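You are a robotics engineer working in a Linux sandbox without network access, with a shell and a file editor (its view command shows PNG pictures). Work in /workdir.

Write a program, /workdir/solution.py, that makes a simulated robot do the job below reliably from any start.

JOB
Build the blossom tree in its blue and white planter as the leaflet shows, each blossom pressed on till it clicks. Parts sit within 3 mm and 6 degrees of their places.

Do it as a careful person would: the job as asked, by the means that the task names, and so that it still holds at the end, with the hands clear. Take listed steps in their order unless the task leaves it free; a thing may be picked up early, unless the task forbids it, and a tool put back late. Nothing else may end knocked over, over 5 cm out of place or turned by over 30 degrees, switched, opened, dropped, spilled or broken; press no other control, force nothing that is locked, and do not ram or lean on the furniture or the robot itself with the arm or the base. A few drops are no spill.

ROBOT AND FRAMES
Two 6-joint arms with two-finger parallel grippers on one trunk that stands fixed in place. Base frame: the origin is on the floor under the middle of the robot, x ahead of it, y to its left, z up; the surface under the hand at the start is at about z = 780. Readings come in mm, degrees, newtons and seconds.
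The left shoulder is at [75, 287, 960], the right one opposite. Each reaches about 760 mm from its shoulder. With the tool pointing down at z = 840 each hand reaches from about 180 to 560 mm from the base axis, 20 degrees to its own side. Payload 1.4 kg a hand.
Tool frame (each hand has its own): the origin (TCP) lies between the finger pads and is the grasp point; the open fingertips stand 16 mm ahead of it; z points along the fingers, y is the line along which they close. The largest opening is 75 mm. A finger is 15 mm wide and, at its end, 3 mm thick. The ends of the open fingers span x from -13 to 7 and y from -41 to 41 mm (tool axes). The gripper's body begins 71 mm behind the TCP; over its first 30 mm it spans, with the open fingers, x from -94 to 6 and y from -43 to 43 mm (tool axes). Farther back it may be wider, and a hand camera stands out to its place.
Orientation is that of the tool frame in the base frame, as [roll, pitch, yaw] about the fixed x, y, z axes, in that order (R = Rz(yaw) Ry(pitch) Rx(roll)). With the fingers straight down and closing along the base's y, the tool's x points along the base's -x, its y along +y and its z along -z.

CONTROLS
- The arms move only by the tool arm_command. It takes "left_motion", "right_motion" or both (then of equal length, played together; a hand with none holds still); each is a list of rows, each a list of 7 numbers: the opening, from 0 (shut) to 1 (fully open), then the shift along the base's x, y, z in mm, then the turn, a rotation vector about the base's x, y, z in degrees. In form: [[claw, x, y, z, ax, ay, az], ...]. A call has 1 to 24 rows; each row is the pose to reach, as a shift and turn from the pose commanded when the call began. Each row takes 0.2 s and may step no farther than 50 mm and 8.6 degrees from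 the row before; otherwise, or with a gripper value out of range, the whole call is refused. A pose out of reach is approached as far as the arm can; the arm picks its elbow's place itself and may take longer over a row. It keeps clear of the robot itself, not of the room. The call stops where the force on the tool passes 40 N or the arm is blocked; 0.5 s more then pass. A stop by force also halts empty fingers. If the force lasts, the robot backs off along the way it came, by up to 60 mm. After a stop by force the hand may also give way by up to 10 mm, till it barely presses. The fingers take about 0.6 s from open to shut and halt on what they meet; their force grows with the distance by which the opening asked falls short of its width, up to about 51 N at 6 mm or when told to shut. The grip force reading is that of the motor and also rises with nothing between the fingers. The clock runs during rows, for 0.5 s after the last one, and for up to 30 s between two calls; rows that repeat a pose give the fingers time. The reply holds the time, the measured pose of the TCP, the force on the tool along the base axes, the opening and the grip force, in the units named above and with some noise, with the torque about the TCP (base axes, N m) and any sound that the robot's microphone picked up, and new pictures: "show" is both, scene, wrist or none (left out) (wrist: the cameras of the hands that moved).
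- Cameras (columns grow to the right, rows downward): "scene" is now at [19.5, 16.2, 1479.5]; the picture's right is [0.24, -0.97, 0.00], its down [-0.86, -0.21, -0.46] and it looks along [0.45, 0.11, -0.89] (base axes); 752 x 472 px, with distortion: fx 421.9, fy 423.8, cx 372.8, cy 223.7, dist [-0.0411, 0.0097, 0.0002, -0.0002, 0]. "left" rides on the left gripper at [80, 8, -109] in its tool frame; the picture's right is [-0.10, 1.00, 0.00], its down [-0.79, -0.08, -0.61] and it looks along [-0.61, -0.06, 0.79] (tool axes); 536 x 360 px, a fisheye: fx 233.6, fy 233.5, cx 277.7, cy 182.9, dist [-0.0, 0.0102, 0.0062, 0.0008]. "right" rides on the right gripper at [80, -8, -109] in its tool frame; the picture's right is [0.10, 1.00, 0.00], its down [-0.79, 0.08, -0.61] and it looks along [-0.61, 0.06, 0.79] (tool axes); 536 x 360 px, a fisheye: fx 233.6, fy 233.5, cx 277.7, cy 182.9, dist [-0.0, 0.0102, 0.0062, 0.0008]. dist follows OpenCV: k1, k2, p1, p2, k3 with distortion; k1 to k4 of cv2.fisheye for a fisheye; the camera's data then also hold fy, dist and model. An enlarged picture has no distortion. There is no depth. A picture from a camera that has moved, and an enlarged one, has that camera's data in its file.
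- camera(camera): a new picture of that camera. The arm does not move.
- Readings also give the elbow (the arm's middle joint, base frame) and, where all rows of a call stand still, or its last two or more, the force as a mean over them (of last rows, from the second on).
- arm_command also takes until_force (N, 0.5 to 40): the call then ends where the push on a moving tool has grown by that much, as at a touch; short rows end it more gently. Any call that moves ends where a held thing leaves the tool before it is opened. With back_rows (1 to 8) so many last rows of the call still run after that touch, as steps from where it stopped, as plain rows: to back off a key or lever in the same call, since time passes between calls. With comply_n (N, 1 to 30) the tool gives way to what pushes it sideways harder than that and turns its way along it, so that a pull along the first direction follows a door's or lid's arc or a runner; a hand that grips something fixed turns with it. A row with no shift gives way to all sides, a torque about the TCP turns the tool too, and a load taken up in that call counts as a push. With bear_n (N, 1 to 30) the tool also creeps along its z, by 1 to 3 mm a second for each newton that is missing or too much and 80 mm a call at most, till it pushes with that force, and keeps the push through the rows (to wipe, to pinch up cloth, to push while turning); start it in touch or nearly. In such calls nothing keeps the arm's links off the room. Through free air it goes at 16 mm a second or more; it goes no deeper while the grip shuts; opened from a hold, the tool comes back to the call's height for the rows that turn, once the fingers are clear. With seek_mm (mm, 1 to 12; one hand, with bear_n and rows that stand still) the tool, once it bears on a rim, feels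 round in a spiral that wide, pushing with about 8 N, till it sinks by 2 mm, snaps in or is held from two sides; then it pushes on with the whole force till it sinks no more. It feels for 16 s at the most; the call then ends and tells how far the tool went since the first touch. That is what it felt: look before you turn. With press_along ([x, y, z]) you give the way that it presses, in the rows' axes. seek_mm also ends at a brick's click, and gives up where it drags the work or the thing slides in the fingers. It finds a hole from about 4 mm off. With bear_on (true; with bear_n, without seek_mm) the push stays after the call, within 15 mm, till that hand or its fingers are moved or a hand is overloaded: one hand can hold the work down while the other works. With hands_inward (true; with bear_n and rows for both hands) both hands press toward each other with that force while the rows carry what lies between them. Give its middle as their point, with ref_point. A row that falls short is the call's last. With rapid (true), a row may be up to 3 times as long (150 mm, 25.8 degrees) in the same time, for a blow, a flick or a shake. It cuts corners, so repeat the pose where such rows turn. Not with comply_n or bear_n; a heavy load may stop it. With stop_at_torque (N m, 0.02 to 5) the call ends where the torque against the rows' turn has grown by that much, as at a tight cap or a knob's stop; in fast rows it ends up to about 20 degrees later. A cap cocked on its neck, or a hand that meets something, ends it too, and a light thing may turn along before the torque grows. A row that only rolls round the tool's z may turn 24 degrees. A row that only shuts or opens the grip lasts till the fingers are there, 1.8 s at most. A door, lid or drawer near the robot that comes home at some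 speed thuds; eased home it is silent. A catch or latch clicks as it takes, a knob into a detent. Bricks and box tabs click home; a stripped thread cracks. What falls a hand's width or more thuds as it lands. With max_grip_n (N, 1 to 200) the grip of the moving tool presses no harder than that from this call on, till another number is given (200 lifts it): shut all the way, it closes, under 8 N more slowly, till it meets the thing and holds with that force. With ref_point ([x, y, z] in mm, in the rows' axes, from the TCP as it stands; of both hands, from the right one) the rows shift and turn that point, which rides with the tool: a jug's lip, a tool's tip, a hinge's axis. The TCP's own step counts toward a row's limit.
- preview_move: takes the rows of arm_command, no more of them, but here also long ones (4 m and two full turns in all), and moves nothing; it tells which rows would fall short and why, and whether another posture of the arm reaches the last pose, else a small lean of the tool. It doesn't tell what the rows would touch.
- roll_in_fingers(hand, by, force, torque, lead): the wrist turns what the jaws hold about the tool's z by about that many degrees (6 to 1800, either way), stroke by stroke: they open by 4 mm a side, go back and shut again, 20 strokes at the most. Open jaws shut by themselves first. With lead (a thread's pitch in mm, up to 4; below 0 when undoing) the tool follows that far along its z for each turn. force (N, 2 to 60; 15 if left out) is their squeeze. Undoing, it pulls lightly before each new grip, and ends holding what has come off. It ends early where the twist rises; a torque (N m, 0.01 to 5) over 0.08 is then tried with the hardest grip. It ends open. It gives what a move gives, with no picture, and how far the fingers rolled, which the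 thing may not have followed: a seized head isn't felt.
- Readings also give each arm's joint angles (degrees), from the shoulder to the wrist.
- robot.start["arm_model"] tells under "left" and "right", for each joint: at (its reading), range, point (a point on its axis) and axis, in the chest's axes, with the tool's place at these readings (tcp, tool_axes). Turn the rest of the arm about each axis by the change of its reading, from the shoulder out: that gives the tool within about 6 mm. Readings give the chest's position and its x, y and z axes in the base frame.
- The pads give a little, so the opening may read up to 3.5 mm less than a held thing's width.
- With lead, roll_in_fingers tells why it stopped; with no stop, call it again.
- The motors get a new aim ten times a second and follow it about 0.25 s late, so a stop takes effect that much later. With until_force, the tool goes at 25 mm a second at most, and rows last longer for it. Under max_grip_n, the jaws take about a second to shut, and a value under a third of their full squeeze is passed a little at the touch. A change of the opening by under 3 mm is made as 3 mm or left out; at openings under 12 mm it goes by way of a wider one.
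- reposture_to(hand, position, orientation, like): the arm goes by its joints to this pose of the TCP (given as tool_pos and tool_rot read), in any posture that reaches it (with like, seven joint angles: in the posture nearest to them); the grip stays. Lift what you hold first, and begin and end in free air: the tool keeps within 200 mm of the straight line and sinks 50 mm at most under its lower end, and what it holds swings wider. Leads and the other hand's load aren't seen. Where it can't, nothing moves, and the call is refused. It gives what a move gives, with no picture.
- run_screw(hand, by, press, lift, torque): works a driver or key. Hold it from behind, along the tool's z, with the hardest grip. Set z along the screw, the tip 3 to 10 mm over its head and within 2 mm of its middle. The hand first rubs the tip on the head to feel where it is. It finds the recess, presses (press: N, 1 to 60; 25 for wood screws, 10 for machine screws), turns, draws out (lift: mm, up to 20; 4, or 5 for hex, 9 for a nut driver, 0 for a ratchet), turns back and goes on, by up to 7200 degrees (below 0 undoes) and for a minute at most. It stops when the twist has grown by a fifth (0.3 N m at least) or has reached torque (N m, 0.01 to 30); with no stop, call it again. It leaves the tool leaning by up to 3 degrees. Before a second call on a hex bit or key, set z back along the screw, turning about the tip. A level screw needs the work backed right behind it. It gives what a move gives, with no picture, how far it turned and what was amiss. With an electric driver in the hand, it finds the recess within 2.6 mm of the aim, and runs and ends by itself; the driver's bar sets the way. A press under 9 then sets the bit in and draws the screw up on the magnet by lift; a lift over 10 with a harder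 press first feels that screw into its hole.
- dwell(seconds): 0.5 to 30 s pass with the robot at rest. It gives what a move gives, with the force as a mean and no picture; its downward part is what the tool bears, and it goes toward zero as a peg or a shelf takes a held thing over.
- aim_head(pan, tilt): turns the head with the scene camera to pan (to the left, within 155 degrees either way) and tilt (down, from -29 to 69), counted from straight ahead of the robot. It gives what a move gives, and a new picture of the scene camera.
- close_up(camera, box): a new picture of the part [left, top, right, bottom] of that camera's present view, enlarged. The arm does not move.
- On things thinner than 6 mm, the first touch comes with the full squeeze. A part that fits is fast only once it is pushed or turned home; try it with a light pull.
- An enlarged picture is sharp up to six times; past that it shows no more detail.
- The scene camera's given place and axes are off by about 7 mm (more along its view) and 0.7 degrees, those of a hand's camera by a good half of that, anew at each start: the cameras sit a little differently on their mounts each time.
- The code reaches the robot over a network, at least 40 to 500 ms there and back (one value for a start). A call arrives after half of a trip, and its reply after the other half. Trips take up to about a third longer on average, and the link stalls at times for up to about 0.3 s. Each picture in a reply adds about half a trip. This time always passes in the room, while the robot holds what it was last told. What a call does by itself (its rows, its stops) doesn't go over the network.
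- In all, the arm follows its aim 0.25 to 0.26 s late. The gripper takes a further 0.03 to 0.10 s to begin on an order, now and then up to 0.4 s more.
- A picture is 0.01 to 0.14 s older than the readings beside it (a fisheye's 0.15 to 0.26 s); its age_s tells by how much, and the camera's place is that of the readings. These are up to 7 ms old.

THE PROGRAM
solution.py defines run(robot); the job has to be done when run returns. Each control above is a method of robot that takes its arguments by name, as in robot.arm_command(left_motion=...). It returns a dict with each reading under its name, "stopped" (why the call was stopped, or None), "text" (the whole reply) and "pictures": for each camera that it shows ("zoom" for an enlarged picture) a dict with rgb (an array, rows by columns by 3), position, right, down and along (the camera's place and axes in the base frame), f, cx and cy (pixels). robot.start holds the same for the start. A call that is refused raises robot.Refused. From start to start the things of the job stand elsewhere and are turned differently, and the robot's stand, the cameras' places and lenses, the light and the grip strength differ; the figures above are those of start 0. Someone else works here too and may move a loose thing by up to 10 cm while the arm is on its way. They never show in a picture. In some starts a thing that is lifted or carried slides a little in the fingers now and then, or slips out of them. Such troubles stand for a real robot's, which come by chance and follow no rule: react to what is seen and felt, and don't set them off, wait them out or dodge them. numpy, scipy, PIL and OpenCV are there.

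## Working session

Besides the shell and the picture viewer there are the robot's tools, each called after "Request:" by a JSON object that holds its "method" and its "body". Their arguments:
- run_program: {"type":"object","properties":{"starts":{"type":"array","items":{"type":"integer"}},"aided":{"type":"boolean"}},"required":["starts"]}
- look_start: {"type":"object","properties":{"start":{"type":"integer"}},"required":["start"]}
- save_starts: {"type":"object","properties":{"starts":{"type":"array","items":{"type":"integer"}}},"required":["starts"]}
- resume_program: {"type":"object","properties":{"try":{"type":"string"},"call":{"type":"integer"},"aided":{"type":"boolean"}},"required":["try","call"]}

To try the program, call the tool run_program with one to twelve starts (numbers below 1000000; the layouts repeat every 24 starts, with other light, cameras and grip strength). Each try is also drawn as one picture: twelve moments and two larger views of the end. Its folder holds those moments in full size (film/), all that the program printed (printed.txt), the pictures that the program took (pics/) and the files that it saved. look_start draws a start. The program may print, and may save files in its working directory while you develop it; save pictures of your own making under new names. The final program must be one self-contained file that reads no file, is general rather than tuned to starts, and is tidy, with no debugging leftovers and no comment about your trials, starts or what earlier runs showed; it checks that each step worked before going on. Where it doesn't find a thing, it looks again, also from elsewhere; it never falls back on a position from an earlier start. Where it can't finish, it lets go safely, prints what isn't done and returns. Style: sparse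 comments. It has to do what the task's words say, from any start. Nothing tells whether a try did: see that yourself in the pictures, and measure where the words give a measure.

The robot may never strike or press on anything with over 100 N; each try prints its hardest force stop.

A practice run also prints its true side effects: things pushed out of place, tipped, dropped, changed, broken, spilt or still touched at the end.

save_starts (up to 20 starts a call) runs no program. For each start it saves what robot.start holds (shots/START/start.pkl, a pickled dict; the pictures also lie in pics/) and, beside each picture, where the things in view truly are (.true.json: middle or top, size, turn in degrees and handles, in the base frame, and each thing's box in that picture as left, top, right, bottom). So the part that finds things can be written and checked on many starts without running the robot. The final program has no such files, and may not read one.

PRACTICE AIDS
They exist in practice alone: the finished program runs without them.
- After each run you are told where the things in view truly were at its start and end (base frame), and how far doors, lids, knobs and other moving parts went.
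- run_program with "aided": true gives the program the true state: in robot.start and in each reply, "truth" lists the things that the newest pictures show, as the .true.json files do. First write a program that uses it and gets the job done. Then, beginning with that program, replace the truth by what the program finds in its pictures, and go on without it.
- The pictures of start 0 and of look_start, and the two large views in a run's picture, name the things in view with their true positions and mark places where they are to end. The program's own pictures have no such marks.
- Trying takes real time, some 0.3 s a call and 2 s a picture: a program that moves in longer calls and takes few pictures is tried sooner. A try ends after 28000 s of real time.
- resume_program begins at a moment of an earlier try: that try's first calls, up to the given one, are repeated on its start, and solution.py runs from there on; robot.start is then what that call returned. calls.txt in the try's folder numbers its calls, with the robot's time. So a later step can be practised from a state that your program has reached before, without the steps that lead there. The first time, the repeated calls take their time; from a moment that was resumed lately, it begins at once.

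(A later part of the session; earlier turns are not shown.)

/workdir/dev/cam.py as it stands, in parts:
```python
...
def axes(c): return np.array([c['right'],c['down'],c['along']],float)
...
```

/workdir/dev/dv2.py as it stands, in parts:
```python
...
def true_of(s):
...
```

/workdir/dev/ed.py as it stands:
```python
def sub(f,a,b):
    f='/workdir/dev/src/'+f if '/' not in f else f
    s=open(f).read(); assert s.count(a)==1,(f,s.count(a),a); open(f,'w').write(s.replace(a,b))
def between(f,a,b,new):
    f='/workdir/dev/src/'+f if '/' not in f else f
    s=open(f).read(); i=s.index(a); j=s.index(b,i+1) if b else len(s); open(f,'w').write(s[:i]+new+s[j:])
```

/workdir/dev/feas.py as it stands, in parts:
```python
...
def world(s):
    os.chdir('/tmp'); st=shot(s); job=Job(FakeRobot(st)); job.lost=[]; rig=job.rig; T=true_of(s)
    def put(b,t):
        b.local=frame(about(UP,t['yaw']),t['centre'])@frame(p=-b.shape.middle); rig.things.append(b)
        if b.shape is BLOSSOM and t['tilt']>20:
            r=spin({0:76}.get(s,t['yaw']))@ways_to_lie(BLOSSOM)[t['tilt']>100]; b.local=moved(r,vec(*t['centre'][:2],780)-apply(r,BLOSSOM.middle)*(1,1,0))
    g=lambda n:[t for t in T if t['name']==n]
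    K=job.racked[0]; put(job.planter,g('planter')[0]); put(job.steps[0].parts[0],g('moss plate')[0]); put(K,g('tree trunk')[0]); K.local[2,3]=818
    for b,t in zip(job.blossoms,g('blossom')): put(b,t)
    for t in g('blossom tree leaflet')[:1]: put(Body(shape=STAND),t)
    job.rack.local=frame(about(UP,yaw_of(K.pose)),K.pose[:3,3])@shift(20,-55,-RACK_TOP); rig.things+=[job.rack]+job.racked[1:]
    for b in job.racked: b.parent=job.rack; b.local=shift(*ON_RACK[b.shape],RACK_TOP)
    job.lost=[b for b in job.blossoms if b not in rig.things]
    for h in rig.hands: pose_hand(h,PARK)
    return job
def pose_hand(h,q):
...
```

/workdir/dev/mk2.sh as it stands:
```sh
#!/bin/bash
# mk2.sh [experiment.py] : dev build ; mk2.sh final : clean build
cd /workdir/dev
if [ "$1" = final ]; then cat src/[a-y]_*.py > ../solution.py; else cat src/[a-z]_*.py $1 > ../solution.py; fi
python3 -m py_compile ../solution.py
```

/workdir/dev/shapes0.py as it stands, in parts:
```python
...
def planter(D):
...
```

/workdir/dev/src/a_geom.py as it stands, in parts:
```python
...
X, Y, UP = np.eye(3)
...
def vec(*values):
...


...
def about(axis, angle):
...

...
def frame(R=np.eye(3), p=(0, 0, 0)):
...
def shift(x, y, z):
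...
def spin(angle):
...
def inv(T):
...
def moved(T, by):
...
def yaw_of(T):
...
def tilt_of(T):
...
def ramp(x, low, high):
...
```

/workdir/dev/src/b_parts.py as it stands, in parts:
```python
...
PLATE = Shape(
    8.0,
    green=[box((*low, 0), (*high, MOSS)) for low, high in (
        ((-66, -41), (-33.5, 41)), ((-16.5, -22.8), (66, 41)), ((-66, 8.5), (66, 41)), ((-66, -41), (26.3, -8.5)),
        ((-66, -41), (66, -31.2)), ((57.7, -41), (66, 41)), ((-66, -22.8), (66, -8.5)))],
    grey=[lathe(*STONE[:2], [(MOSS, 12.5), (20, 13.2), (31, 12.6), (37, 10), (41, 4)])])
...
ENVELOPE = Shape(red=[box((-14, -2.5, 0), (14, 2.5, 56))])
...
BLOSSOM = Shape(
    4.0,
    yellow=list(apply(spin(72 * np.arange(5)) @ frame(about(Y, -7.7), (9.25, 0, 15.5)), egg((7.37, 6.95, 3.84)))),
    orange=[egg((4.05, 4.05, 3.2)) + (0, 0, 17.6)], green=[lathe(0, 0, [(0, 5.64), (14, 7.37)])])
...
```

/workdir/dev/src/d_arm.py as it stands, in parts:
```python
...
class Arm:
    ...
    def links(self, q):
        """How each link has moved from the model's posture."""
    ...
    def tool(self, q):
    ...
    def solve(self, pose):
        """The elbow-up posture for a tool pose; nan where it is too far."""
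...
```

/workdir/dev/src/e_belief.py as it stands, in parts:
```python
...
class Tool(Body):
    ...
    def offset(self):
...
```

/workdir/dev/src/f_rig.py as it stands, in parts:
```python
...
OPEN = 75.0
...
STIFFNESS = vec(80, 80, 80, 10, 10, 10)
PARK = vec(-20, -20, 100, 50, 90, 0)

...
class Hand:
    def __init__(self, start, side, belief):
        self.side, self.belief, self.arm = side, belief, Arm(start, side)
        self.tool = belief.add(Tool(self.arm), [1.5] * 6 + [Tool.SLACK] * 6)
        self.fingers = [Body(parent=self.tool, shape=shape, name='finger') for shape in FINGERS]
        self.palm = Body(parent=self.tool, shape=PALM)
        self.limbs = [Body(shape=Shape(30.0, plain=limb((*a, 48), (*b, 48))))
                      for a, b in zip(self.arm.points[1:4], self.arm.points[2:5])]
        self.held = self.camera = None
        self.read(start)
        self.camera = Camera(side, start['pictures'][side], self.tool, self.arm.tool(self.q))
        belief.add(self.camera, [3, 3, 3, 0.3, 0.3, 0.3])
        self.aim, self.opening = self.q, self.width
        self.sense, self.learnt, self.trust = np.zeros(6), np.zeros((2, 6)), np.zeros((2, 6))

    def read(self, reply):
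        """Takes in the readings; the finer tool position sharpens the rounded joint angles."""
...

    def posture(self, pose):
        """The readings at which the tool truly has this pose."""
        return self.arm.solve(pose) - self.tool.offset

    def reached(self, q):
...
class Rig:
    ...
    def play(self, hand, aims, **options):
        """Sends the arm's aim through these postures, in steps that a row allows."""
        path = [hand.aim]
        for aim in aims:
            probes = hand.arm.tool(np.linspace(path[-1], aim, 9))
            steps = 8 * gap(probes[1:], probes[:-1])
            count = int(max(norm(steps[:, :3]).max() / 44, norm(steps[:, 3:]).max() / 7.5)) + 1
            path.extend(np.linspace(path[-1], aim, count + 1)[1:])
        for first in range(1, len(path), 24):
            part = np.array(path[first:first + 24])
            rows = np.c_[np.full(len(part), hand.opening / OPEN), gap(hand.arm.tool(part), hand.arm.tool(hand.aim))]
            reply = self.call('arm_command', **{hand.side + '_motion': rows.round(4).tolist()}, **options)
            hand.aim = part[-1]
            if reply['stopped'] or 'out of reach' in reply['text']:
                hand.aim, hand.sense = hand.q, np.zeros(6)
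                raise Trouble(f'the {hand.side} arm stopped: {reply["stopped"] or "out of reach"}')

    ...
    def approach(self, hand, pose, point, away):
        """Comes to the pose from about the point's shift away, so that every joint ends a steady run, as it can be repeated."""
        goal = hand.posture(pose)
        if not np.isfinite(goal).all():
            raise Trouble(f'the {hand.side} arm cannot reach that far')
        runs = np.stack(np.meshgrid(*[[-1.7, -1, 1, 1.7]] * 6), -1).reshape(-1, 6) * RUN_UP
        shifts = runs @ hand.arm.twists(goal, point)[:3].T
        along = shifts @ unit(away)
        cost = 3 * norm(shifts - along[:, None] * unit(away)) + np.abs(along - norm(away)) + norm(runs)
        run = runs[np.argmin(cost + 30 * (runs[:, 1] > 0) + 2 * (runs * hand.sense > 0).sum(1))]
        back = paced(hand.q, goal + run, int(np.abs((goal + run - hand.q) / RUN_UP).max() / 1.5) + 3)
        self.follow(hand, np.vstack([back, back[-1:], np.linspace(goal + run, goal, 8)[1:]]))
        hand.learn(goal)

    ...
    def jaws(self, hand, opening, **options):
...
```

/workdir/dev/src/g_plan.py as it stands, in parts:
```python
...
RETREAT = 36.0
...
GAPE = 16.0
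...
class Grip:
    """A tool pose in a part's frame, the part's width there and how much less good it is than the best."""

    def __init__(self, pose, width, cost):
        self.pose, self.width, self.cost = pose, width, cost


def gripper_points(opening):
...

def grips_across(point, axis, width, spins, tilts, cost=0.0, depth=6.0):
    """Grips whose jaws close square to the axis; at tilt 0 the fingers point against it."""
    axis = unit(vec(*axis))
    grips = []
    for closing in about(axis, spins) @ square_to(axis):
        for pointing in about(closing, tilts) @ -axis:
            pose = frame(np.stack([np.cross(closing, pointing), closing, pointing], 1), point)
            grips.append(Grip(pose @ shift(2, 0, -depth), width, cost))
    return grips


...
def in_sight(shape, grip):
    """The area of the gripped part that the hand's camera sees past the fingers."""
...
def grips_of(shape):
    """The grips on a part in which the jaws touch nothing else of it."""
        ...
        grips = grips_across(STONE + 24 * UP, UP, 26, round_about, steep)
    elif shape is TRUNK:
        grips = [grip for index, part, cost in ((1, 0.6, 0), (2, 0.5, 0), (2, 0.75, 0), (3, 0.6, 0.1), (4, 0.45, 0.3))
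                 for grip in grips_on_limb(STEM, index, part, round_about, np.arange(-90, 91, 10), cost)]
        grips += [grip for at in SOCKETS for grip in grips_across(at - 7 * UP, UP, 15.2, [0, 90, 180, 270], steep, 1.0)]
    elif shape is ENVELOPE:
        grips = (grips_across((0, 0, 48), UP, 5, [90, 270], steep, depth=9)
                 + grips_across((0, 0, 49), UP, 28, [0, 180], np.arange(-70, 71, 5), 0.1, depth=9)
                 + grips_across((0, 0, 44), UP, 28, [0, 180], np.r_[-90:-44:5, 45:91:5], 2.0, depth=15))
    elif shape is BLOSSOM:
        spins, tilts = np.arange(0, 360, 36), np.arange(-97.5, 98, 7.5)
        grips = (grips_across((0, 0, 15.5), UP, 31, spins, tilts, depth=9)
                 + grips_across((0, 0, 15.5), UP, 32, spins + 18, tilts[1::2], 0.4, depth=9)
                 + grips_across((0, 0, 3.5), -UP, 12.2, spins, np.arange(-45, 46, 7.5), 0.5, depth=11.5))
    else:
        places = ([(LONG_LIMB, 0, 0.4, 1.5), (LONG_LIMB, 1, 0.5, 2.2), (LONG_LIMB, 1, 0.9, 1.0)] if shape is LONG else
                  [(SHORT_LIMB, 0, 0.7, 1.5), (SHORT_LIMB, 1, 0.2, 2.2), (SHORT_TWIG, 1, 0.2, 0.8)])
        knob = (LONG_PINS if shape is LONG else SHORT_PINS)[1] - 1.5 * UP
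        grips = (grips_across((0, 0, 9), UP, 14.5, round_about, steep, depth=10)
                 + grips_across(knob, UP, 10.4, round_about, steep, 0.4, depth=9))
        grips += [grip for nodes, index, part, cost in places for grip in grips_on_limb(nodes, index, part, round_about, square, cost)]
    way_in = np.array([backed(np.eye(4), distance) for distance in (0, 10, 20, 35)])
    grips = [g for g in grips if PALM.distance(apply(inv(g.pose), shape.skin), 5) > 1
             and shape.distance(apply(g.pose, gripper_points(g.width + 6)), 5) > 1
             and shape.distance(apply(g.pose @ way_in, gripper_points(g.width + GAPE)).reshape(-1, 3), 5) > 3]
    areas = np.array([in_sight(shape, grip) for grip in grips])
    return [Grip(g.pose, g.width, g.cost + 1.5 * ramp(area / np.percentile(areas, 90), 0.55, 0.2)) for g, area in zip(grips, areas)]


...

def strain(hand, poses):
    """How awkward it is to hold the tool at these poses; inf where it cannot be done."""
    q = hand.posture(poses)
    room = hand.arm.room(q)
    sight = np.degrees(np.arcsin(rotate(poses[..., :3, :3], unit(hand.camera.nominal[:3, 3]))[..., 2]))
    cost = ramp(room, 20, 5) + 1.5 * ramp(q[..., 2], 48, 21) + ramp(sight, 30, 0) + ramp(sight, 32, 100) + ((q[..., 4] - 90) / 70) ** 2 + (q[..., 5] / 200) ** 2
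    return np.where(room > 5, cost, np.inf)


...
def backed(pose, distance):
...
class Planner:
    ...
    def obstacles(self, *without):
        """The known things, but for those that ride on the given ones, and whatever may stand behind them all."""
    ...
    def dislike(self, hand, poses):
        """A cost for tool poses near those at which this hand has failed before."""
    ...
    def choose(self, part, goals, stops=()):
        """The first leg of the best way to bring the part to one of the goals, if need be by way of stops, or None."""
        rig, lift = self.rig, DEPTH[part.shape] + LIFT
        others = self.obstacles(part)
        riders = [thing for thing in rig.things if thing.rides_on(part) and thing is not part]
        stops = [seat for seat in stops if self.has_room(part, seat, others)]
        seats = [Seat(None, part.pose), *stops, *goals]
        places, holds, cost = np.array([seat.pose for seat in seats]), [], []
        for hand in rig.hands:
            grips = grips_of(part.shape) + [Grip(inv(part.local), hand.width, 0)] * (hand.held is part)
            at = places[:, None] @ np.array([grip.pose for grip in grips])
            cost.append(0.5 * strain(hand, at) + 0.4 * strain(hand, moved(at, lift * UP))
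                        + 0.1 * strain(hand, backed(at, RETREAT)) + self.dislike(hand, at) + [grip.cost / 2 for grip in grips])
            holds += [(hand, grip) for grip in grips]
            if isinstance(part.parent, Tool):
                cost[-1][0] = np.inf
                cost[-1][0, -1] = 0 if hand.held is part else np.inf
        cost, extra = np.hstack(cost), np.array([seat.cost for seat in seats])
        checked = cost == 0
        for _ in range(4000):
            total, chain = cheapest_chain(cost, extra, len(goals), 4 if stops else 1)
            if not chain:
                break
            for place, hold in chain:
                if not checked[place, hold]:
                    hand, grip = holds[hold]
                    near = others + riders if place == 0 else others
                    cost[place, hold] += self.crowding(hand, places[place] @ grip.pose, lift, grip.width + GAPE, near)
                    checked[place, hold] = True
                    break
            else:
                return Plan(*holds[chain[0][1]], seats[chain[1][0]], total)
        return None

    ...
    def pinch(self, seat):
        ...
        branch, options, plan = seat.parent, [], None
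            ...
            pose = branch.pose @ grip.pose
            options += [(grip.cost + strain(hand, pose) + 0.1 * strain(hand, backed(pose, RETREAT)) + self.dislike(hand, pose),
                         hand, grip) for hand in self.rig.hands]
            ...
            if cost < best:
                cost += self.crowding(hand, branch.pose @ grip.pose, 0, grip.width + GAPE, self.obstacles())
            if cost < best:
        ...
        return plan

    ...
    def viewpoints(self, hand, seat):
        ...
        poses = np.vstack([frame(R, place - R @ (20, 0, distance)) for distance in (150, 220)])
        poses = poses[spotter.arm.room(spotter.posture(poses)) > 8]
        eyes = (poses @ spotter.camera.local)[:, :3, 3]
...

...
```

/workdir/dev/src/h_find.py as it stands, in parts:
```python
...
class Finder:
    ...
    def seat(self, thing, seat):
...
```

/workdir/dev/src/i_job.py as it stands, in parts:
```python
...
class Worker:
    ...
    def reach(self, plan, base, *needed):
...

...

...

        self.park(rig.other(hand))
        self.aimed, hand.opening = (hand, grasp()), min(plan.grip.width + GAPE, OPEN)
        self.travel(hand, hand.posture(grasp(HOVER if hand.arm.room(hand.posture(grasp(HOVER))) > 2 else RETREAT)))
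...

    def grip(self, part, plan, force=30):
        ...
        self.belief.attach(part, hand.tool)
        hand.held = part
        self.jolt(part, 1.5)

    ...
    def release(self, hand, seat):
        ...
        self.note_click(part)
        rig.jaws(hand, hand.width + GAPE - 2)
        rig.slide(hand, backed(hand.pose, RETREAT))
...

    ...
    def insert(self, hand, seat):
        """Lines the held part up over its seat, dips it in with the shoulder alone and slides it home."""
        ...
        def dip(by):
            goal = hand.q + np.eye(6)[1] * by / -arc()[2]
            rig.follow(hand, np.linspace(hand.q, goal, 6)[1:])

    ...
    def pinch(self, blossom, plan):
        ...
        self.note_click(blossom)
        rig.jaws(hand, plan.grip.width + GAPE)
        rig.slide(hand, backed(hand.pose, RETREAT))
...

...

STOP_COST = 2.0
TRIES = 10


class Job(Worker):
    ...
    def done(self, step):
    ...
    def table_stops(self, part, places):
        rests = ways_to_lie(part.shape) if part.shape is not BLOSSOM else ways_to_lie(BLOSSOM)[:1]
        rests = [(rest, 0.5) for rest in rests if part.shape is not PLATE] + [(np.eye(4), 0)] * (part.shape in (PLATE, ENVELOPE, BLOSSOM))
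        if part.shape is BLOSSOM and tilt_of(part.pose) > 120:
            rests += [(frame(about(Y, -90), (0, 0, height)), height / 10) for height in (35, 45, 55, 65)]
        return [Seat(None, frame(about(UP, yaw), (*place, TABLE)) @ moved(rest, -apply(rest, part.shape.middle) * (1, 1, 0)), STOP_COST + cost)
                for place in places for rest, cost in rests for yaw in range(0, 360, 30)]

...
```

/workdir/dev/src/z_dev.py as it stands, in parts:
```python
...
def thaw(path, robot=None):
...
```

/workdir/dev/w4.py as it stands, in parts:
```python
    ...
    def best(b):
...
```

```bash
cd /workdir/dev; cat > /tmp/p1.py <<'E'
import sys; sys.path.insert(0,'/workdir/dev')
from ed import *
g='src/g_plan.py'; f='src/f_rig.py'; j='src/i_job.py'
sub(g,'''    """A tool pose in a part's frame, the part's width there and how much less good it is than the best."""

    def __init__(self, pose, width, cost):
        self.pose, self.width, self.cost = pose, width, cost
''','''    """A tool pose in a part's frame, the part's width there, a cost and the opening with which the jaws come and go."""

    def __init__(self, pose, width, cost, gape=GAPE):
        self.pose, self.width, self.cost, self.opening = pose, width, cost, width + gape
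''')
sub(g,'''spins, tilts, cost=0.0, depth=6.0):''','''spins, tilts, cost=0.0, depth=6.0, gape=GAPE):''')
sub(g,'''shift(2, 0, -depth), width, cost))''','''shift(2, 0, -depth), width, cost, gape))''')
sub(g,'''np.r_[-90:-44:5, 45:91:5], 2.0, depth=15))
''','''np.r_[-90:-44:5, 45:91:5], 2.0, depth=15))
        grips += [grip for x in (-8, 8) for grip in
                  grips_across((x, 0, 50), UP, 5, [90, 270], np.arange(-70, 71, 5), 0.5, depth=10, gape=8)]
''')
sub(g,'''gripper_points(g.width + GAPE)).reshape(-1, 3), 5) > 3]
    areas = np.array([in_sight(shape, grip) for grip in grips])
    return [Grip(g.pose, g.width, g.cost + 1.5 * ramp(area / np.percentile(areas, 90), 0.55, 0.2)) for g, area in zip(grips, areas)]
''','''gripper_points(g.opening)).reshape(-1, 3), 5) > 3]
    areas = np.array([in_sight(shape, grip) for grip in grips])
    for grip, share in zip(grips, areas / np.percentile(areas, 90)):
        grip.cost += 1.5 * ramp(share, 0.55, 0.2)
    return grips
''')
sub(g,'''def strain(hand, poses):
    """How awkward it is to hold the tool at these poses; inf where it cannot be done."""
    q = hand.posture(poses)
    room = hand.arm.room(q)
''','''def strain(hand, poses, lean=0):
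    """How awkward it is to hold the tool at these poses; inf where it cannot be done within the lean."""
    q = hand.exact_posture(poses)
    eased = q - np.clip(hand.overbent(q), -lean, lean)[..., None] * PITCH
    room = hand.arm.room(q)
''')
sub(g,'''    return np.where(room > 5, cost, np.inf)''','''    return np.where(hand.arm.room(eased) > np.where(lean, 2.5, 5), cost, np.inf)''')
sub(g,'''            grips = grips_of(part.shape) + [Grip(inv(part.local), hand.width, 0)] * (hand.held is part)
''','''            grips = grips_of(part.shape)
            if hand.held is part:
                grips = grips + [Grip(inv(part.local), hand.width, 0, hand.gape)]
''')
sub(g,'''0.4 * strain(hand, moved(at, lift * UP))
                        + 0.1 * strain(hand, backed(at, RETREAT)) +''','''0.4 * strain(hand, moved(at, lift * UP), lean)
                        + 0.1 * strain(hand, backed(at, RETREAT), 12) +''')
sub(g,'''        places, holds, cost = np.array([seat.pose for seat in seats]), [], []
''','''        places, holds, cost = np.array([seat.pose for seat in seats]), [], []
        lean = np.array([[0 if seat.parent else 8] for seat in seats])
''')
sub(g,'''lift, grip.width + GAPE, near)''','''lift, grip.opening, near)''')
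sub(g,'''0.1 * strain(hand, backed(pose, RETREAT)) + self.dislike(hand, pose)''','''0.1 * strain(hand, backed(pose, RETREAT), 12) + self.dislike(hand, pose)''')
sub(g,'''0, grip.width + GAPE, self.obstacles())''','''0, grip.opening, self.obstacles())''')
sub(g,'''spotter.arm.room(spotter.posture(poses)) > 8''','''spotter.arm.room(spotter.exact_posture(poses)) > 8''')
sub(f,'''    def posture(self, pose):
        """The readings at which the tool truly has this pose."""
        return self.arm.solve(pose) - self.tool.offset
''','''    def exact_posture(self, pose):
        """The readings at which the tool truly has this pose."""
        return self.arm.solve(pose) - self.tool.offset

    def overbent(self, q):
        return np.nan_to_num(q[..., 3] - np.clip(q[..., 3], self.arm.low[3] + 3, self.arm.high[3] - 3))

    def posture(self, pose):
        """The exact posture or, where the wrist cannot bend so far, one that leans about the same point."""
        q = self.exact_posture(pose)
        for _ in range(4 * self.overbent(q).any()):
            axis = self.arm.links(np.nan_to_num(q))[..., 0, :3, :3] @ self.arm.axes[3]
            pose = frame(about(axis, -0.6 * self.overbent(q)) @ pose[..., :3, :3], pose[..., :3, 3])
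            q = self.exact_posture(pose)
        return q
''')
sub(f,'''PARK = vec(''','''SHOULDER, PITCH = np.eye(6)[[1, 3]]
PARK = vec(''')
sub(f,'''        self.aim, self.opening = self.q, self.width
''','''        self.aim, self.opening, self.gape = self.q, self.width, 0.0
''')
sub(f,'''        for aim in aims:
''','''        for aim in np.clip(aims, hand.arm.low + 0.5, hand.arm.high - 0.5):
''')
sub(f,'''        run = runs[np.argmin(cost + 30 * (runs[:, 1] > 0) + 2''','''        run = runs[np.argmin(cost + 30 * (runs[:, 1] > 0) + 30 * (hand.arm.room(goal + runs) < 1.5) + 2''')
sub(j,'''min(plan.grip.width + GAPE, OPEN)''','''min(plan.grip.opening, OPEN)''')
sub(j,'''        hand.held = part
''','''        hand.held, hand.gape = part, plan.grip.opening - hand.width
''')
sub(j,'''rig.jaws(hand, hand.width + GAPE - 2)''','''rig.jaws(hand, hand.width + min(hand.gape, GAPE - 2))''')
sub(j,'''np.eye(6)[1] * by''','''SHOULDER * by''')
sub(j,'''rig.jaws(hand, plan.grip.width + GAPE)''','''rig.jaws(hand, plan.grip.opening)''')
sub(j,'''(part.shape in (PLATE, ENVELOPE, BLOSSOM))
''','''(part.shape in (PLATE, BLOSSOM))
        if part.parent is None and tilt_of(part.pose) > 20:
            rests.append((frame(part.pose[:3, :3], -(part.shape.points @ part.pose[2, :3]).min() * UP), 0.5))
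''')
E
python3 /tmp/p1.py && python3 feas.py 5 10 12 15 0
```

```text
 5 l0.4 w26 t20|(C2.1)(C2.2)l1.4 w13 t18|l2.4 w28 t5|l1.5 w10 t30|l3.1 w9 t19|r0.0[r4.6]|l0.1[l3.8]|r0.0[l2.4]|l0.1[l1.9]|r0.1|r3.0 17s
10 l0.1 w26 t20|(C2.2)(C2.1)(C2.1)l1.5 w13 t28|l2.0 w28 t5|l1.5 w10 t30|l2.8 w10 t20|r0.1[NO]|l0.1[l3.4]|r0.0[r1.7]|l0.1[l1.9]|r1.5|l2.3 12s
12 r0.6 w26 t20|(C2.6)l2.6 w13 t38|l4.7 w5 t50|l3.8 w10 t30>S r0.8 w10 t20|l3.5 w10 t30|r0.0[NO]|r0.0[l3.0]|r0.1[l2.7]|l0.2[l1.7]|r1.8|r2.4 11s
15 l0.4 w26 t20|l3.9 w16 t45|l5.7 w5 t15|l2.2 w10 t30|l3.9 w9 t19|l0.6[r5.0]|l0.2[l3.7]|r0.0[r1.7]|l0.0[l1.8]|l0.4|r2.0 5s
 0 l0.1 w26 t20|l0.5 w10 t26|l3.3 w28 t55|l0.6 w10 t20|l0.7 w10 t20|l0.0[r2.7]|r0.0[r1.9]|l0.2[r2.4]|r0.2[r1.7]|l1.7|r7.6>T l1.7 10s
```

```bash
cd /workdir/dev; cat > z2.py <<'E'
from dv2 import *
for d in sorted(glob.glob('/workdir/runs/030_*'))+sorted(glob.glob('/workdir/runs/029_*')):
    fs=sorted(glob.glob(d+'/C*.pk'),key=lambda f:int(f.split('/C')[-1][:-3]))
    if not fs: continue
    job,_=thaw(fs[-1],robot=object())
    print(d[-10:],[h.tool.errors[:6] for h in job.rig.hands])
E
python3 z2.py; python3 - <<'E'
import sys; sys.path.insert(0,'/workdir/dev')
from dv2 import *
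for s in range(24):
    T=true_of(s); g=lambda n:[t for t in T if t['name']==n]
    o=[]
    for n in ('planter','moss plate','tree trunk','blossom tree leaflet'):
        o+=['(%.0f,%.0f|%.0f)'%(*t['centre'][:2],t['yaw']) for t in g(n)[:1]]
    b=np.array([t['centre'] for t in g('blossom')])
    print(s,*o,'bl x %.0f..%.0f y %.0f..%.0f'%(b[:,0].min(),b[:,0].max(),b[:,1].min(),b[:,1].max()))
E
```

```text
030_start0 [array([-1.63,  0.27, -0.06,  1.12, -4.45,  0.14]), array([-0.46, -0.26,  0.66,  0.21, -0.49, -1.77])]
30_start19 [array([ 1.05,  0.23, -0.53, -1.62,  2.62, -4.  ]), array([-0.25,  0.57, -0.7 ,  0.71, -0.31,  1.74])]
30_start21 [array([ 0.09, -0.27,  0.46, -1.28,  1.33,  1.08]), array([ 0.04, -0.26,  0.43, -1.62, -0.32,  0.69])]
030_start5 [array([ 0.73,  0.42, -0.15, -1.51,  0.78, -2.47]), array([ 0.1 ,  0.24, -0.29, -0.27,  1.1 , -3.8 ])]
0 (404,40|-91) (279,18|-99) (418,352|-106) (335,-555|-94) bl x 228..429 y -301..-110
1 (525,1|-96) (379,59|-73) (499,330|-102) bl x 332..513 y -315..-87
2 (406,18|-92) (267,43|-111) (374,339|-90) (331,-527|-90) bl x 228..393 y -266..-72
3 (560,-8|-96) (424,-25|-85) (601,343|-91) (499,-591|-94) bl x 394..551 y -313..-151
4 (410,-30|-101) (284,-44|-92) (412,249|-85) bl x 218..438 y -314..63
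5 (412,16|73) (268,-32|-81) (427,325|-100) bl x 226..435 y -289..-128
6 (422,-23|-87) (285,-72|-98) (403,331|-96) (334,-547|-89) bl x 235..470 y -303..129
7 (519,-6|-95) (382,-15|-80) (514,324|-82) bl x 348..507 y -308..-126
8 (455,-21|-100) (317,-61|-96) (475,308|-99) bl x 268..490 y -293..120
9 (410,-26|-97) (284,19|-91) (431,313|-101) bl x 223..436 y -292..-114
10 (445,62|94) (325,113|88) (477,347|-91) (399,-515|-86) bl x 258..473 y -256..-59
11 (532,93|-90) (403,120|-103) (498,365|-101) (442,-461|-83) bl x 333..573 y -194..-24
12 (399,-81|96) (263,-50|-90) (440,311|-75) bl x 205..472 y -314..62
13 (473,12|-88) (357,77|-85) (484,351|-89) bl x 294..503 y -252..-48
14 (418,101|-89) (274,146|5) (402,479|-101) bl x 270..471 y -180..260
15 (483,108|88) (464,-52|170) (548,388|-86) bl x 310..453 y -245..193
16 (467,-56|-87) (330,-40|-90) (447,256|-84) bl x 272..497 y -313..63
17 (403,-40|-91) (293,-55|-90) (413,313|-84) bl x 237..449 y -293..90
18 (468,-121|-78) (330,-73|-86) (473,295|-82) bl x 269..459 y -351..94
19 (417,-13|-94) (289,-33|-99) (383,309|-86) (324,-586|-87) bl x 220..463 y -285..-123
20 (402,34|-84) (281,73|-91) (426,450|-82) bl x 234..468 y -207..185
21 (509,-3|-90) (392,-49|-90) (493,255|-96) (420,-566|-92) bl x 304..556 y -321..-119
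22 (405,97|-67) (253,13|79) (402,385|-85) bl x 222..452 y -237..151
23 (507,18|-98) (377,13|-91) (500,374|-96) bl x 365..548 y -266..194
```

```bash
cd /workdir/dev; python3 - <<'E'
from ed import *
sub('feas.py','''    for h in rig.hands: pose_hand(h,PARK)
''','''    if os.environ.get('JIT'):
        r=np.random.default_rng(int(os.environ['JIT'])*100+s)
        for h in rig.hands: h.tool.errors=np.r_[r.normal(0,1,6)*(.8,.4,.5,1.3,2,2),np.zeros(6)]
        job.planter.local=moved(job.planter.local@spin(r.uniform(-8,8)),vec(r.uniform(-5,25),r.uniform(-15,15),0))
        job.rack.local=moved(job.rack.local@spin(r.uniform(-8,8)),vec(r.uniform(-35,35),r.uniform(-10,40),0))
    for h in rig.hands: pose_hand(h,PARK)
''')
E
(JIT=1 python3 feas.py 5 10 12 15 0 19 3 > /tmp/f1.txt 2>&1; JIT=3 python3 feas.py 5 10 12 15 22 18 >> /tmp/f1.txt 2>&1) & (JIT=2 python3 feas.py 5 10 12 15 2 14 20 > /tmp/f2.txt 2>&1;  JIT=4 python3 feas.py 5 10 12 15 1 11 >> /tmp/f2.txt 2>&1); wait; cat /tmp/f1.txt /tmp/f2.txt | sort -n
```

```text
 0 l0.1 w26 t20|l0.5 w10 t26|l3.3 w28 t55|l0.6 w10 t20|l0.7 w10 t20|l0.0[r2.7]|r0.0[r1.9]|l0.2[r2.4]|r0.2[r1.7]|l1.7|r7.6>T l1.7 9s
 1 r0.5 w26 t30|l1.4 w10 t38|l2.6 w28 t55|l0.9 w10 t30|l1.6 w10 t40|l0.4[l2.5]|r0.5[r1.9]|l1.2[l1.7]|r0.7[r1.7]|l1.6|r1.6 3s
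 2 l0.1 w26 t20|l0.5 w10 t25|l4.0 w28 t55|l0.5 w10 t20|l0.5 w10 t20|l0.1[r2.7]|l0.2[r2.0]|l0.5[r2.4]|r0.5[r1.8]|l0.9|r2.9 7s
 3 r0.5 w26 t30|l1.6 w10 t43|l2.6 w28 t55|l0.9 w10 t30|l1.7 w10 t40|l0.8[l2.5]|r0.6[r1.9]|l3.1[l1.7]|r1.0[r1.7]|r2.8|r2.2 3s
 5 l0.4 w26 t20|(C2.1)(C2.2)l1.4 w13 t18|l2.4 w28 t5|l1.5 w10 t30|l3.1 w9 t19|r0.0[r4.6]|l0.1[l3.8]|r0.0[l2.4]|l0.1[l1.9]|r0.1|r3.0 15s
 5 l0.4 w26 t20|(C2.1)(C2.2)l1.4 w13 t18|l2.4 w28 t5|l1.5 w10 t30|l3.1 w9 t19|r0.0[r4.6]|l0.1[l3.8]|r0.0[l2.4]|l0.1[l1.9]|r0.1|r3.0 16s
 5 l0.4 w26 t20|(C2.1)(C2.2)l1.4 w13 t18|l2.4 w28 t5|l1.5 w10 t30|l3.1 w9 t19|r0.0[r4.6]|l0.1[l3.8]|r0.0[l2.4]|l0.1[l1.9]|r0.1|r3.0 16s
 5 l0.4 w26 t20|(C2.1)(C2.2)l1.4 w13 t18|l2.4 w28 t5|l1.5 w10 t30|l3.1 w9 t19|r0.0[r4.6]|l0.1[l3.8]|r0.0[l2.4]|l0.1[l1.9]|r0.1|r3.0 16s
10 l0.1 w26 t20|(C2.2)(C2.1)(C2.1)l1.5 w13 t28|l2.0 w28 t5|l1.5 w10 t30|l2.8 w10 t20|r0.1[NO]|l0.1[l3.4]|r0.0[r1.7]|l0.1[l1.9]|r1.5|l2.3 12s
10 l0.1 w26 t20|(C2.2)(C2.1)(C2.1)l1.5 w13 t28|l2.0 w28 t5|l1.5 w10 t30|l2.8 w10 t20|r0.1[NO]|l0.1[l3.4]|r0.0[r1.7]|l0.1[l1.9]|r1.5|l2.3 12s
10 l0.1 w26 t20|(C2.2)(C2.1)(C2.1)l1.5 w13 t28|l2.0 w28 t5|l1.5 w10 t30|l2.8 w10 t20|r0.1[NO]|l0.1[l3.4]|r0.0[r1.7]|l0.1[l1.9]|r1.5|l2.3 12s
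10 l0.1 w26 t20|(C2.2)(C2.1)(C2.1)l1.5 w13 t28|l2.0 w28 t5|l1.5 w10 t30|l2.8 w10 t20|r0.1[NO]|l0.1[l3.4]|r0.0[r1.7]|l0.1[l1.9]|r1.5|l2.3 12s
11 l0.1 w26 t20|l0.7 w10 t29|l2.6 w28 t55|l0.5 w10 t20|l1.1 w10 t30|l0.0[l2.5]|l0.5[l1.8]|l0.4[l1.7]|r1.6[r1.7]|l1.8|l2.5 5s
12 r0.6 w26 t20|(C2.6)l2.6 w13 t38|l4.7 w5 t50|l3.8 w10 t30>S r0.8 w10 t20|l3.5 w10 t30|r0.0[NO]|r0.0[l3.0]|r0.1[l2.7]|l0.2[l1.7]|r1.8|r2.4 11s
12 r0.6 w26 t20|(C2.6)l2.6 w13 t38|l4.7 w5 t50|l3.8 w10 t30>S r0.8 w10 t20|l3.5 w10 t30|r0.0[NO]|r0.0[l3.0]|r0.1[l2.7]|l0.2[l1.7]|r1.8|r2.4 11s
12 r0.6 w26 t20|(C2.6)l2.6 w13 t38|l4.7 w5 t50|l3.8 w10 t30>S r0.8 w10 t20|l3.5 w10 t30|r0.0[NO]|r0.0[l3.0]|r0.1[l2.7]|l0.2[l1.7]|r1.8|r2.4 11s
12 r0.6 w26 t20|(C2.6)l2.6 w13 t38|l4.7 w5 t50|l3.8 w10 t30>S r0.8 w10 t20|l3.5 w10 t30|r0.0[NO]|r0.0[l3.0]|r0.1[l2.7]|l0.2[l1.7]|r1.8|r2.4 11s
14 r0.3 w26 t20|l0.5 w10 t26|l2.9 w28 t55|l0.6 w10 t20|l0.8 w10 t20|l0.0[r2.7]|l0.0[r1.9]|l0.2[r2.4]|l0.3[r1.6]|l1.4|r1.9 7s
15 l0.4 w26 t20|l3.9 w16 t45|l5.7 w5 t15|l2.2 w10 t30|l3.9 w9 t19|l0.6[r5.0]|l0.2[l3.7]|r0.0[r1.7]|l0.0[l1.8]|l0.4|r2.0 5s
15 l0.4 w26 t20|l3.9 w16 t45|l5.7 w5 t15|l2.2 w10 t30|l3.9 w9 t19|l0.6[r5.0]|l0.2[l3.7]|r0.0[r1.7]|l0.0[l1.8]|l0.4|r2.0 5s
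15 l0.4 w26 t20|l3.9 w16 t45|l5.7 w5 t15|l2.2 w10 t30|l3.9 w9 t19|l0.6[r5.0]|l0.2[l3.7]|r0.0[r1.7]|l0.0[l1.8]|l0.4|r2.0 5s
15 l0.4 w26 t20|l3.9 w16 t45|l5.7 w5 t15|l2.2 w10 t30|l3.9 w9 t19|l0.6[r5.0]|l0.2[l3.7]|r0.0[r1.7]|l0.0[l1.8]|l0.4|r2.0 5s
18 r0.1 w26 t20|l1.9 w10 t44|r2.8 w28 t60|l0.9 w10 t20|r1.6 w10 t40|r0.0[l2.4]|r0.0[r2.0]|l0.1[l1.6]|r0.1[r1.8]|r0.2|r0.5 3s
19 l0.0 w26 t20|l0.4 w10 t25|l2.9 w28 t55|l0.5 w10 t20|l3.1 w9 t34|l0.5[r2.7]|r0.0[l2.0]|l2.1[l2.1]|r1.1[r2.0]|r1.7|r11.8>T !r1.9 11s
20 l0.1 w26 t20|(C2.6)l0.5 w10 t25|l3.0 w28 t55|l0.6 w10 t20|l0.6 w10 t20|l0.0[r2.6]|r0.0[r1.9]|l0.3[r2.3]|r0.1[r1.7]|l0.3|r1.5 8s
22 l1.0 w26 t0|l0.5 w10 t25|l2.9 w28 t10|l0.6 w10 t20|l0.6 w10 t20|l0.1[r2.5]|l0.1[r1.8]|l0.6[r2.1]|l0.8[r1.7]|r2.7|r3.1>T l0.1 8sTraceback (most recent call last):
  File "<stdin>", line 2, in <module>
  File "/workdir/dev/ed.py", line 3, in sub
    s=open(f).read(); assert s.count(a)==1,(f,s.count(a),a); open(f,'w').write(s.replace(a,b))
      ~~~~^^^
FileNotFoundError: [Errno 2] No such file or directory: '/workdir/dev/src/feas.py'
```

```bash
cd /workdir/dev; cat ed.py; python3 - <<'E'
s=open('feas.py').read()
s=s.replace('''    for h in rig.hands: pose_hand(h,PARK)
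''','''    if os.environ.get('JIT'):
        r=np.random.default_rng(int(os.environ['JIT'])*100+s)
        for h in rig.hands: h.tool.errors=np.r_[r.normal(0,1,6)*(.8,.4,.5,1.3,2,2),np.zeros(6)]
        job.planter.local=moved(job.planter.local@spin(r.uniform(-8,8)),vec(r.uniform(-5,25),r.uniform(-15,15),0))
        job.rack.local=moved(job.rack.local@spin(r.uniform(-8,8)),vec(r.uniform(-35,35),r.uniform(-10,40),0))
    for h in rig.hands: pose_hand(h,PARK)
''')
open('feas.py','w').write(s)
E
(JIT=1 python3 feas.py 5 10 12 15 0 19 3 > /tmp/f1.txt 2>&1; JIT=3 python3 feas.py 5 10 12 15 22 18 >> /tmp/f1.txt 2>&1) & (JIT=2 python3 feas.py 5 10 12 15 2 14 20 > /tmp/f2.txt 2>&1;  JIT=4 python3 feas.py 5 10 12 15 1 11 >> /tmp/f2.txt 2>&1); wait; cat /tmp/f1.txt /tmp/f2.txt | sort -n | sed 's/ w[0-9]* t[0-9]*|/|/' | cut -c1-170
```

```text
def sub(f,a,b):
    f='/workdir/dev/src/'+f if '/' not in f else f
    s=open(f).read(); assert s.count(a)==1,(f,s.count(a),a); open(f,'w').write(s.replace(a,b))
def between(f,a,b,new):
    f='/workdir/dev/src/'+f if '/' not in f else f
    s=open(f).read(); i=s.index(a); j=s.index(b,i+1) if b else len(s); open(f,'w').write(s[:i]+new+s[j:])
 0 l0.1|l0.6 w10 t26|l2.8 w28 t55|l0.6 w10 t20|l0.7 w10 t20|l0.0[r2.6]|r0.0[r1.9]|l0.2[r2.3]|r0.2[r1.7]|l1.7|r7.5>T l1.7 10s
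 1 r0.5|l1.5 w10 t43|l2.5 w28 t55|l0.9 w10 t30|l1.6 w10 t40|l0.6[l2.5]|r0.5[l1.8]|l2.1[l1.7]|r0.7[r1.6]|r2.4|r1.9 4s
 2 l0.1|l0.5 w10 t25|r4.2 w5 t50|l0.5 w10 t20|l2.9 w9 t22|l0.0[r2.7]|r0.1[r2.0]|l0.5[l2.3]|r0.5[r1.8]|r1.0|r3.0 8s
 3 r1.3|l2.2 w10 t48|l2.5 w28 t55|l1.6 w10 t40|l2.4 w10 t50|l1.2[l2.5]|r1.1[l1.8]|l3.3[l1.7]|r1.4[r1.7]|r4.0>T l1.9|r2.4 6s
 5 l0.4|(C2.1)(C2.1)l1.8 w13 t18|l4.4 w5 t10|l2.0 w10 t30|l3.1 w9 t22|r0.0[r4.4]|l0.2[l3.7]|r0.0[r2.2]|l0.1[l1.8]|r0.1|r3.2 17s
 5 l0.4|(C2.1)(C2.3)l1.3 w13 t18|l2.8 w28 t5|l1.3 w10 t30|l3.1 w9 t19|r0.0[r4.3]|l0.1[l3.8]|r0.0[l2.3]|l0.1[l1.8]|r0.0|r2.9 16s
 5 l0.4|(C2.1)(C2.3)l1.6 w13 t18|l4.5 w5 t10|l1.3 w10 t30|l3.1 w9 t19|r0.0[r4.4]|l0.1[l3.7]|r0.0[l2.3]|l0.1[l1.8]|l0.2|r2.8 17s
 5 l0.5|(C2.1)(C2.2)l1.7 w13 t18|l2.6 w28 t5|l2.1 w10 t30|l3.0 w10 t30|r0.0[NO]|l0.1[l3.6]|r0.0[r2.3]|l0.0[l1.8]|r0.0|r3.2>T l0.2 17s
10 l0.1|(C2.1)(C2.1)l1.7 w13 t28|l2.3 w28 t5|l1.6 w10 t30|l2.8 w10 t20|r0.2[NO]|l0.1[l3.4]|r0.1[r1.7]|l1.2[l1.9]|r1.4|l2.3 12s
10 l0.1|(C2.2)(C2.1)(C2.2)l1.9 w13 t18|l4.5 w5 t15|l2.1 w10 t30|l3.1 w10 t30|r0.1[NO]|l0.1[l3.6]|r0.0[r1.7]|l0.0[l1.8]|r1.6|l2.3 15s
10 l0.1|(C3.2)(C2.1)l1.4 w13 t28|l2.4 w28 t5|l2.3 w10 t40|l3.0 w10 t30|r0.6[NO]|l0.0[l3.3]|r0.3[r1.8]|l0.1[l1.8]|r1.4|l2.2 11s
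10 l0.1|(C4.9)(C2.1)(C3.1)l1.8 w13 t18|l2.5 w28 t5|l1.9 w10 t30|l3.0 w10 t30|r0.0[NO]|l0.2[l3.7]|r0.0[r1.8]|l0.0[l1.8]|r1.9|l2.3 16s
11 l0.5|l0.9 w10 t34|l2.5 w28 t55|l0.9 w10 t30|l1.1 w10 t30|l0.2[l2.4]|l0.7[l1.9]|l1.0[l1.8]|r1.6[r1.6]|l1.8|l2.4 4s
12 r0.5|(C3.3)l2.1 w13 t28|l4.6 w5 t50|l4.0 w10 t30>S r1.0 w10 t20|l3.1 w10 t50|r0.1[NO]|r0.0[l2.9]|r0.2[r2.5]|l0.7[l1.7]|r1.8|r2.6 12s
12 r0.6|(C2.4)l2.8 w13 t38|l4.7 w5 t50|l3.7 w10 t30>S r0.7 w10 t20|l3.5 w10 t50|r0.0[NO]|r0.0[l3.0]|r0.1[r2.5]|r2.1[l1.6]|r1.8|r2.3 11s
12 r0.6|(C3.4)l2.3 w13 t28|l4.7 w5 t50|l4.0 w10 t30>S r1.0 w10 t30|l3.3 w10 t30|r0.0[NO]|r0.1[l3.0]|r0.2[r2.6]|l0.4[l1.7]|r1.9|r2.6 11s
12 r0.6|(C6.0)l3.1 w16 t45|l4.7 w5 t50|l4.0 w10 t30>S r1.0 w10 t20|l3.3 w10 t30|r0.1[NO]|r0.1[l3.1]|r0.2[l2.6]|r2.4[l1.6]|r1.8|r2.4 12s
14 l0.3|l0.6 w10 t26|r6.2 w5 t70|l0.6 w10 t20|l0.9 w10 t20|l0.0[r2.6]|l0.0[r1.9]|l0.2[r2.2]|l0.2[r1.7]|l0.4|l1.8 7s
15 l0.4|l3.1 w16 t45|NONE|l2.2 w10 t40|l3.3 w10 t30|l0.8[NO]|l0.3[l3.6]|r0.5[r1.7]|l0.1[l1.7]|l0.7|l3.1 8s
15 l0.4|l3.4 w10 t31>S l0.7 w13 t28|NONE|l2.0 w10 t30|l3.3 w10 t30|l0.6[NO]|l0.1[l3.8]|r0.0[r1.7]|l0.1[l1.8]|l0.4|r1.9 8s
15 l0.4|l3.4 w10 t31>S l0.7 w13 t28|NONE|l2.1 w10 t30|l3.1 w10 t30|l0.6[NO]|l0.1[l3.9]|r0.5[r1.7]|l0.0[l1.8]|l0.3|r2.3 8s
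15 l0.4|l3.4 w10 t31>S l0.7 w13 t28|NONE|l2.2 w10 t30|l4.0 w9 t19|l0.6[r5.0]|l0.1[l3.8]|r0.0[r1.7]|l0.1[l1.8]|l0.3|r1.9 8s
18 r0.1|l2.0 w10 t48|r2.9 w28 t60|l0.9 w10 t30|r1.6 w10 t40|r0.1[l2.4]|r0.0[r1.8]|l0.2[l1.6]|r0.1[r1.8]|r0.4|r0.6 3s
19 l0.1|l0.5 w10 t25|r4.3 w5 t50|l0.5 w10 t20|l3.2 w9 t22|l0.5[l2.6]|r0.0[l1.9]|r2.0[l1.9]|r1.1[r1.8]|l4.1|r11.8>T !r2.0 12s
20 l0.1|l0.5 w10 t25|l2.9 w28 t55|l0.5 w10 t20|l0.6 w10 t20|l0.0[r2.5]|l0.1[r1.9]|l0.4[r2.2]|r0.1[r1.7]|l1.2|r1.1 7s
22 l0.9|l0.5 w10 t25|l1.8 w28 t0|l0.6 w10 t20|l0.6 w10 t20|l0.0[r2.5]|l0.1[r1.8]|l0.6[r2.1]|l1.2[r1.8]|r2.1|r3.0>T l0.0 7s
```

```bash
cd /workdir/dev; cat > /tmp/p1.py <<'E'
import sys; sys.path.insert(0,'/workdir/dev')
from ed import *
g='g_plan.py'; f='f_rig.py'; j='i_job.py'
sub(g,'''    cost = ramp(room, 20, 5) + 1.5 * ramp(q[..., 2], 48, 21) + ramp(sight, 30, 0) + ramp(sight, 32, 100) + ((q[..., 4] - 90) / 70) ** 2 + (q[..., 5] / 200) ** 2
''','''    cost = (ramp(room, 20, 5) + 3 * ramp(room, 5, -10) + 1.5 * ramp(q[..., 2], 48, 21) + ramp(sight, 30, 0)
            + ramp(sight, 32, 100) + ((q[..., 4] - 90) / 70) ** 2 + (q[..., 5] / 200) ** 2)
''')
sub(g,'''        lean = np.array([[0 if seat.parent else 8] for seat in seats])
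''','''        lean = np.array([[0 if seat.parent else 5] for seat in seats])
''')
sub(g,'''0.5 * strain(hand, at) + 0.4 * strain(hand, moved(at, lift * UP), lean)
                        + 0.1 * strain(hand, backed(at, RETREAT), 12) +''','''0.5 * strain(hand, at, lean) + 0.4 * strain(hand, moved(at, lift * UP), 3 * lean)
                        + 0.1 * strain(hand, backed(at, RETREAT), 18) +''')
sub(g,'''backed(pose, RETREAT), 12) + self.dislike''','''backed(pose, RETREAT), 18) + self.dislike''')
sub(j,'''        rests = [(rest, 0.5) for rest in rests if part.shape is not PLATE] + [(np.eye(4), 0)] * (part.shape in (PLATE, BLOSSOM))
''','''        rests = [(rest, 0.5) for rest in rests if part.shape is not PLATE]
        if part.shape in STANDING_COST:
            rests.append((np.eye(4), STANDING_COST[part.shape]))
''')
sub(j,'''STOP_COST = 2.0
''','''STOP_COST = 2.0
STANDING_COST = {PLATE: 0, BLOSSOM: 0, ENVELOPE: 6}
''')
E
python3 /tmp/p1.py; (for j in 1 3 5; do JIT=$j python3 feas.py 15; done > /tmp/f1.txt 2>&1; python3 feas.py 3 12 >>/tmp/f1.txt) & (for j in 2 4 6; do JIT=$j python3 feas.py 15; done > /tmp/f2.txt 2>&1; python3 feas.py 15 18 >> /tmp/f2.txt); wait; cat /tmp/f1.txt /tmp/f2.txt | sort -n | cut -c1-170
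```

```text
 3 r0.5 w26 t30|l1.6 w10 t43|l2.6 w28 t55|l0.9 w10 t30|l1.7 w10 t40|l0.8[l2.5]|r0.6[r1.9]|l3.1[l1.7]|r1.0[r1.7]|r2.8|r2.2 11s
12 r0.6 w26 t20|(C2.6)l2.8 w13 t38|l4.7 w5 t50|l3.8 w10 t30>S r0.8 w10 t20|l3.5 w10 t30|r0.0[NO]|r0.0[l3.0]|r0.1[l2.7]|l0.2[l1.7]|r1.8|r2.4 12s
15 l0.4 w26 t20|l2.9 w17 t25|l5.4 w5 t10|l2.3 w10 t30|l3.7 w9 t19|l0.6[r4.7]|l0.3[l3.5]|r0.0[r1.6]|l0.1[l1.8]|l0.4|r2.1 14s
15 l0.4 w26 t20|l3.1 w16 t45|l13.0 w28 t20>T l4.8 w5 t15|l2.2 w10 t40|l3.3 w10 t30|l0.8[NO]|l0.3[l3.6]|r0.5[r1.7]|l0.1[l1.7]|l0.7|l3.1 16s
15 l0.4 w26 t20|l3.4 w10 t31>S l0.7 w13 t28|l11.8 w28 t20>T l3.3 w28 t5|l2.0 w10 t30|l3.3 w10 t30|l0.6[NO]|l0.1[l3.8]|r0.0[r1.7]|l0.1[l1.8]|l0.4|r1.9 14s
15 l0.4 w26 t20|l3.4 w10 t31>S l0.7 w13 t28|l11.8 w28 t25>T l3.4 w28 t5|l2.1 w10 t30|l3.1 w10 t30|l0.6[NO]|l0.1[l3.9]|r0.5[r1.7]|l0.0[l1.8]|l0.3|r2.3 14s
15 l0.4 w26 t20|l3.4 w10 t31>S l0.7 w13 t28|l12.7 w28 t20>T l4.5 w5 t15|l2.2 w10 t30|l4.3 w10 t22|l0.6[r5.1]|l0.1[l3.8]|r0.0[r1.7]|l0.1[l1.8]|l0.3|r1.9 17s
15 l0.4 w26 t20|l4.5 w16 t45|l6.1 w5 t15|l2.2 w10 t30|l4.1 w9 t19|l0.6[r5.0]|l0.2[l3.7]|r0.0[r1.7]|l0.0[l1.8]|l0.4|r2.0 13s
15 l0.5 w26 t20|l4.1 w10 t31>S l1.2 w13 t28|NONE|l2.9 w10 t40|l5.0 w9 t19|l0.6[r4.5]|l0.5[l4.0]|r0.3[r1.6]|l0.1[l1.8]|l0.6|l3.0 33s
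18 r0.1 w26 t20|l1.9 w10 t44|r2.8 w28 t60|l0.9 w10 t20|r1.6 w10 t40|r0.0[l2.4]|r0.0[r2.0]|l0.1[l1.6]|r0.1[r1.8]|r0.2|r0.5 4s
```

```bash
cd /workdir/dev; cat > z3.py <<'E'
from feas import *
for j in range(0,7):
    os.environ['JIT']=str(j) if j else ''
    job=world(15); st=job.steps[2]; E=st.parts[0]; h=job.rig.hands[0]
    g=grips_across((-8,0,50),UP,5,[90,270],[-25,25],depth=10)
    print(j,E.pose[:2,3].round(),yaw_of(E.pose).round(),st.goals[0].pose[:2,3].round(),yaw_of(st.goals[0].pose).round(),h.tool.offset[[3,4]],
      'src',np.round([h.exact_posture(E.pose@x.pose)[[2,3]] for x in g]).tolist(),'dst',np.round([h.exact_posture(st.goals[0].pose@x.pose)[[2,3]] for x in g]).tolist())
E
python3 z3.py
```

```text
0 [556. 277.] -86.0 [511. 149.] 88.0 [0. 0.] src [[29.0, 91.0], [45.0, 78.0], [44.0, 79.0], [nan, nan]] dst [[63.0, 65.0], [nan, nan], [34.0, 94.0], [71.0, 61.0]]
1 [569. 313.] -83.0 [511. 147.] 87.0 [1.2  0.02] src [[nan, nan], [28.0, 86.0], [28.0, 86.0], [nan, nan]] dst [[63.0, 64.0], [nan, nan], [35.0, 92.0], [71.0, 60.0]]
2 [566. 292.] -94.0 [525. 167.] 95.0 [ 0.49 -2.16] src [[31.0, 85.0], [nan, nan], [nan, nan], [29.0, 86.0]] dst [[62.0, 62.0], [nan, nan], [nan, nan], [73.0, 57.0]]
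3 [587. 316.] -81.0 [510. 167.] 94.0 [1.14 3.41] src [[nan, nan], [nan, nan], [nan, nan], [nan, nan]] dst [[69.0, 60.0], [nan, nan], [37.0, 93.0], [78.0, 55.0]]
4 [580. 316.] -84.0 [506. 151.] 90.0 [ 1.13 -1.36] src [[nan, nan], [nan, nan], [nan, nan], [nan, nan]] dst [[68.0, 61.0], [nan, nan], [38.0, 92.0], [76.0, 57.0]]
5 [575. 319.] -84.0 [537. 159.] 81.0 [-1.58  2.7 ] src [[nan, nan], [nan, nan], [nan, nan], [nan, nan]] dst [[45.0, 79.0], [nan, nan], [nan, nan], [49.0, 77.0]]
6 [533. 288.] -89.0 [517. 148.] 85.0 [-1.03 -0.74] src [[53.0, 79.0], [53.0, 77.0], [55.0, 77.0], [48.0, 81.0]] dst [[59.0, 69.0], [nan, nan], [32.0, 95.0], [65.0, 66.0]]
```

```bash
cd /workdir/dev; ./mk2.sh x0.py; df -h /workdir | tail -1; du -sh /workdir/runs
```

```text
/dev/vda        252G  3.1G   79G   4% /
1.7G	/workdir/runs
```

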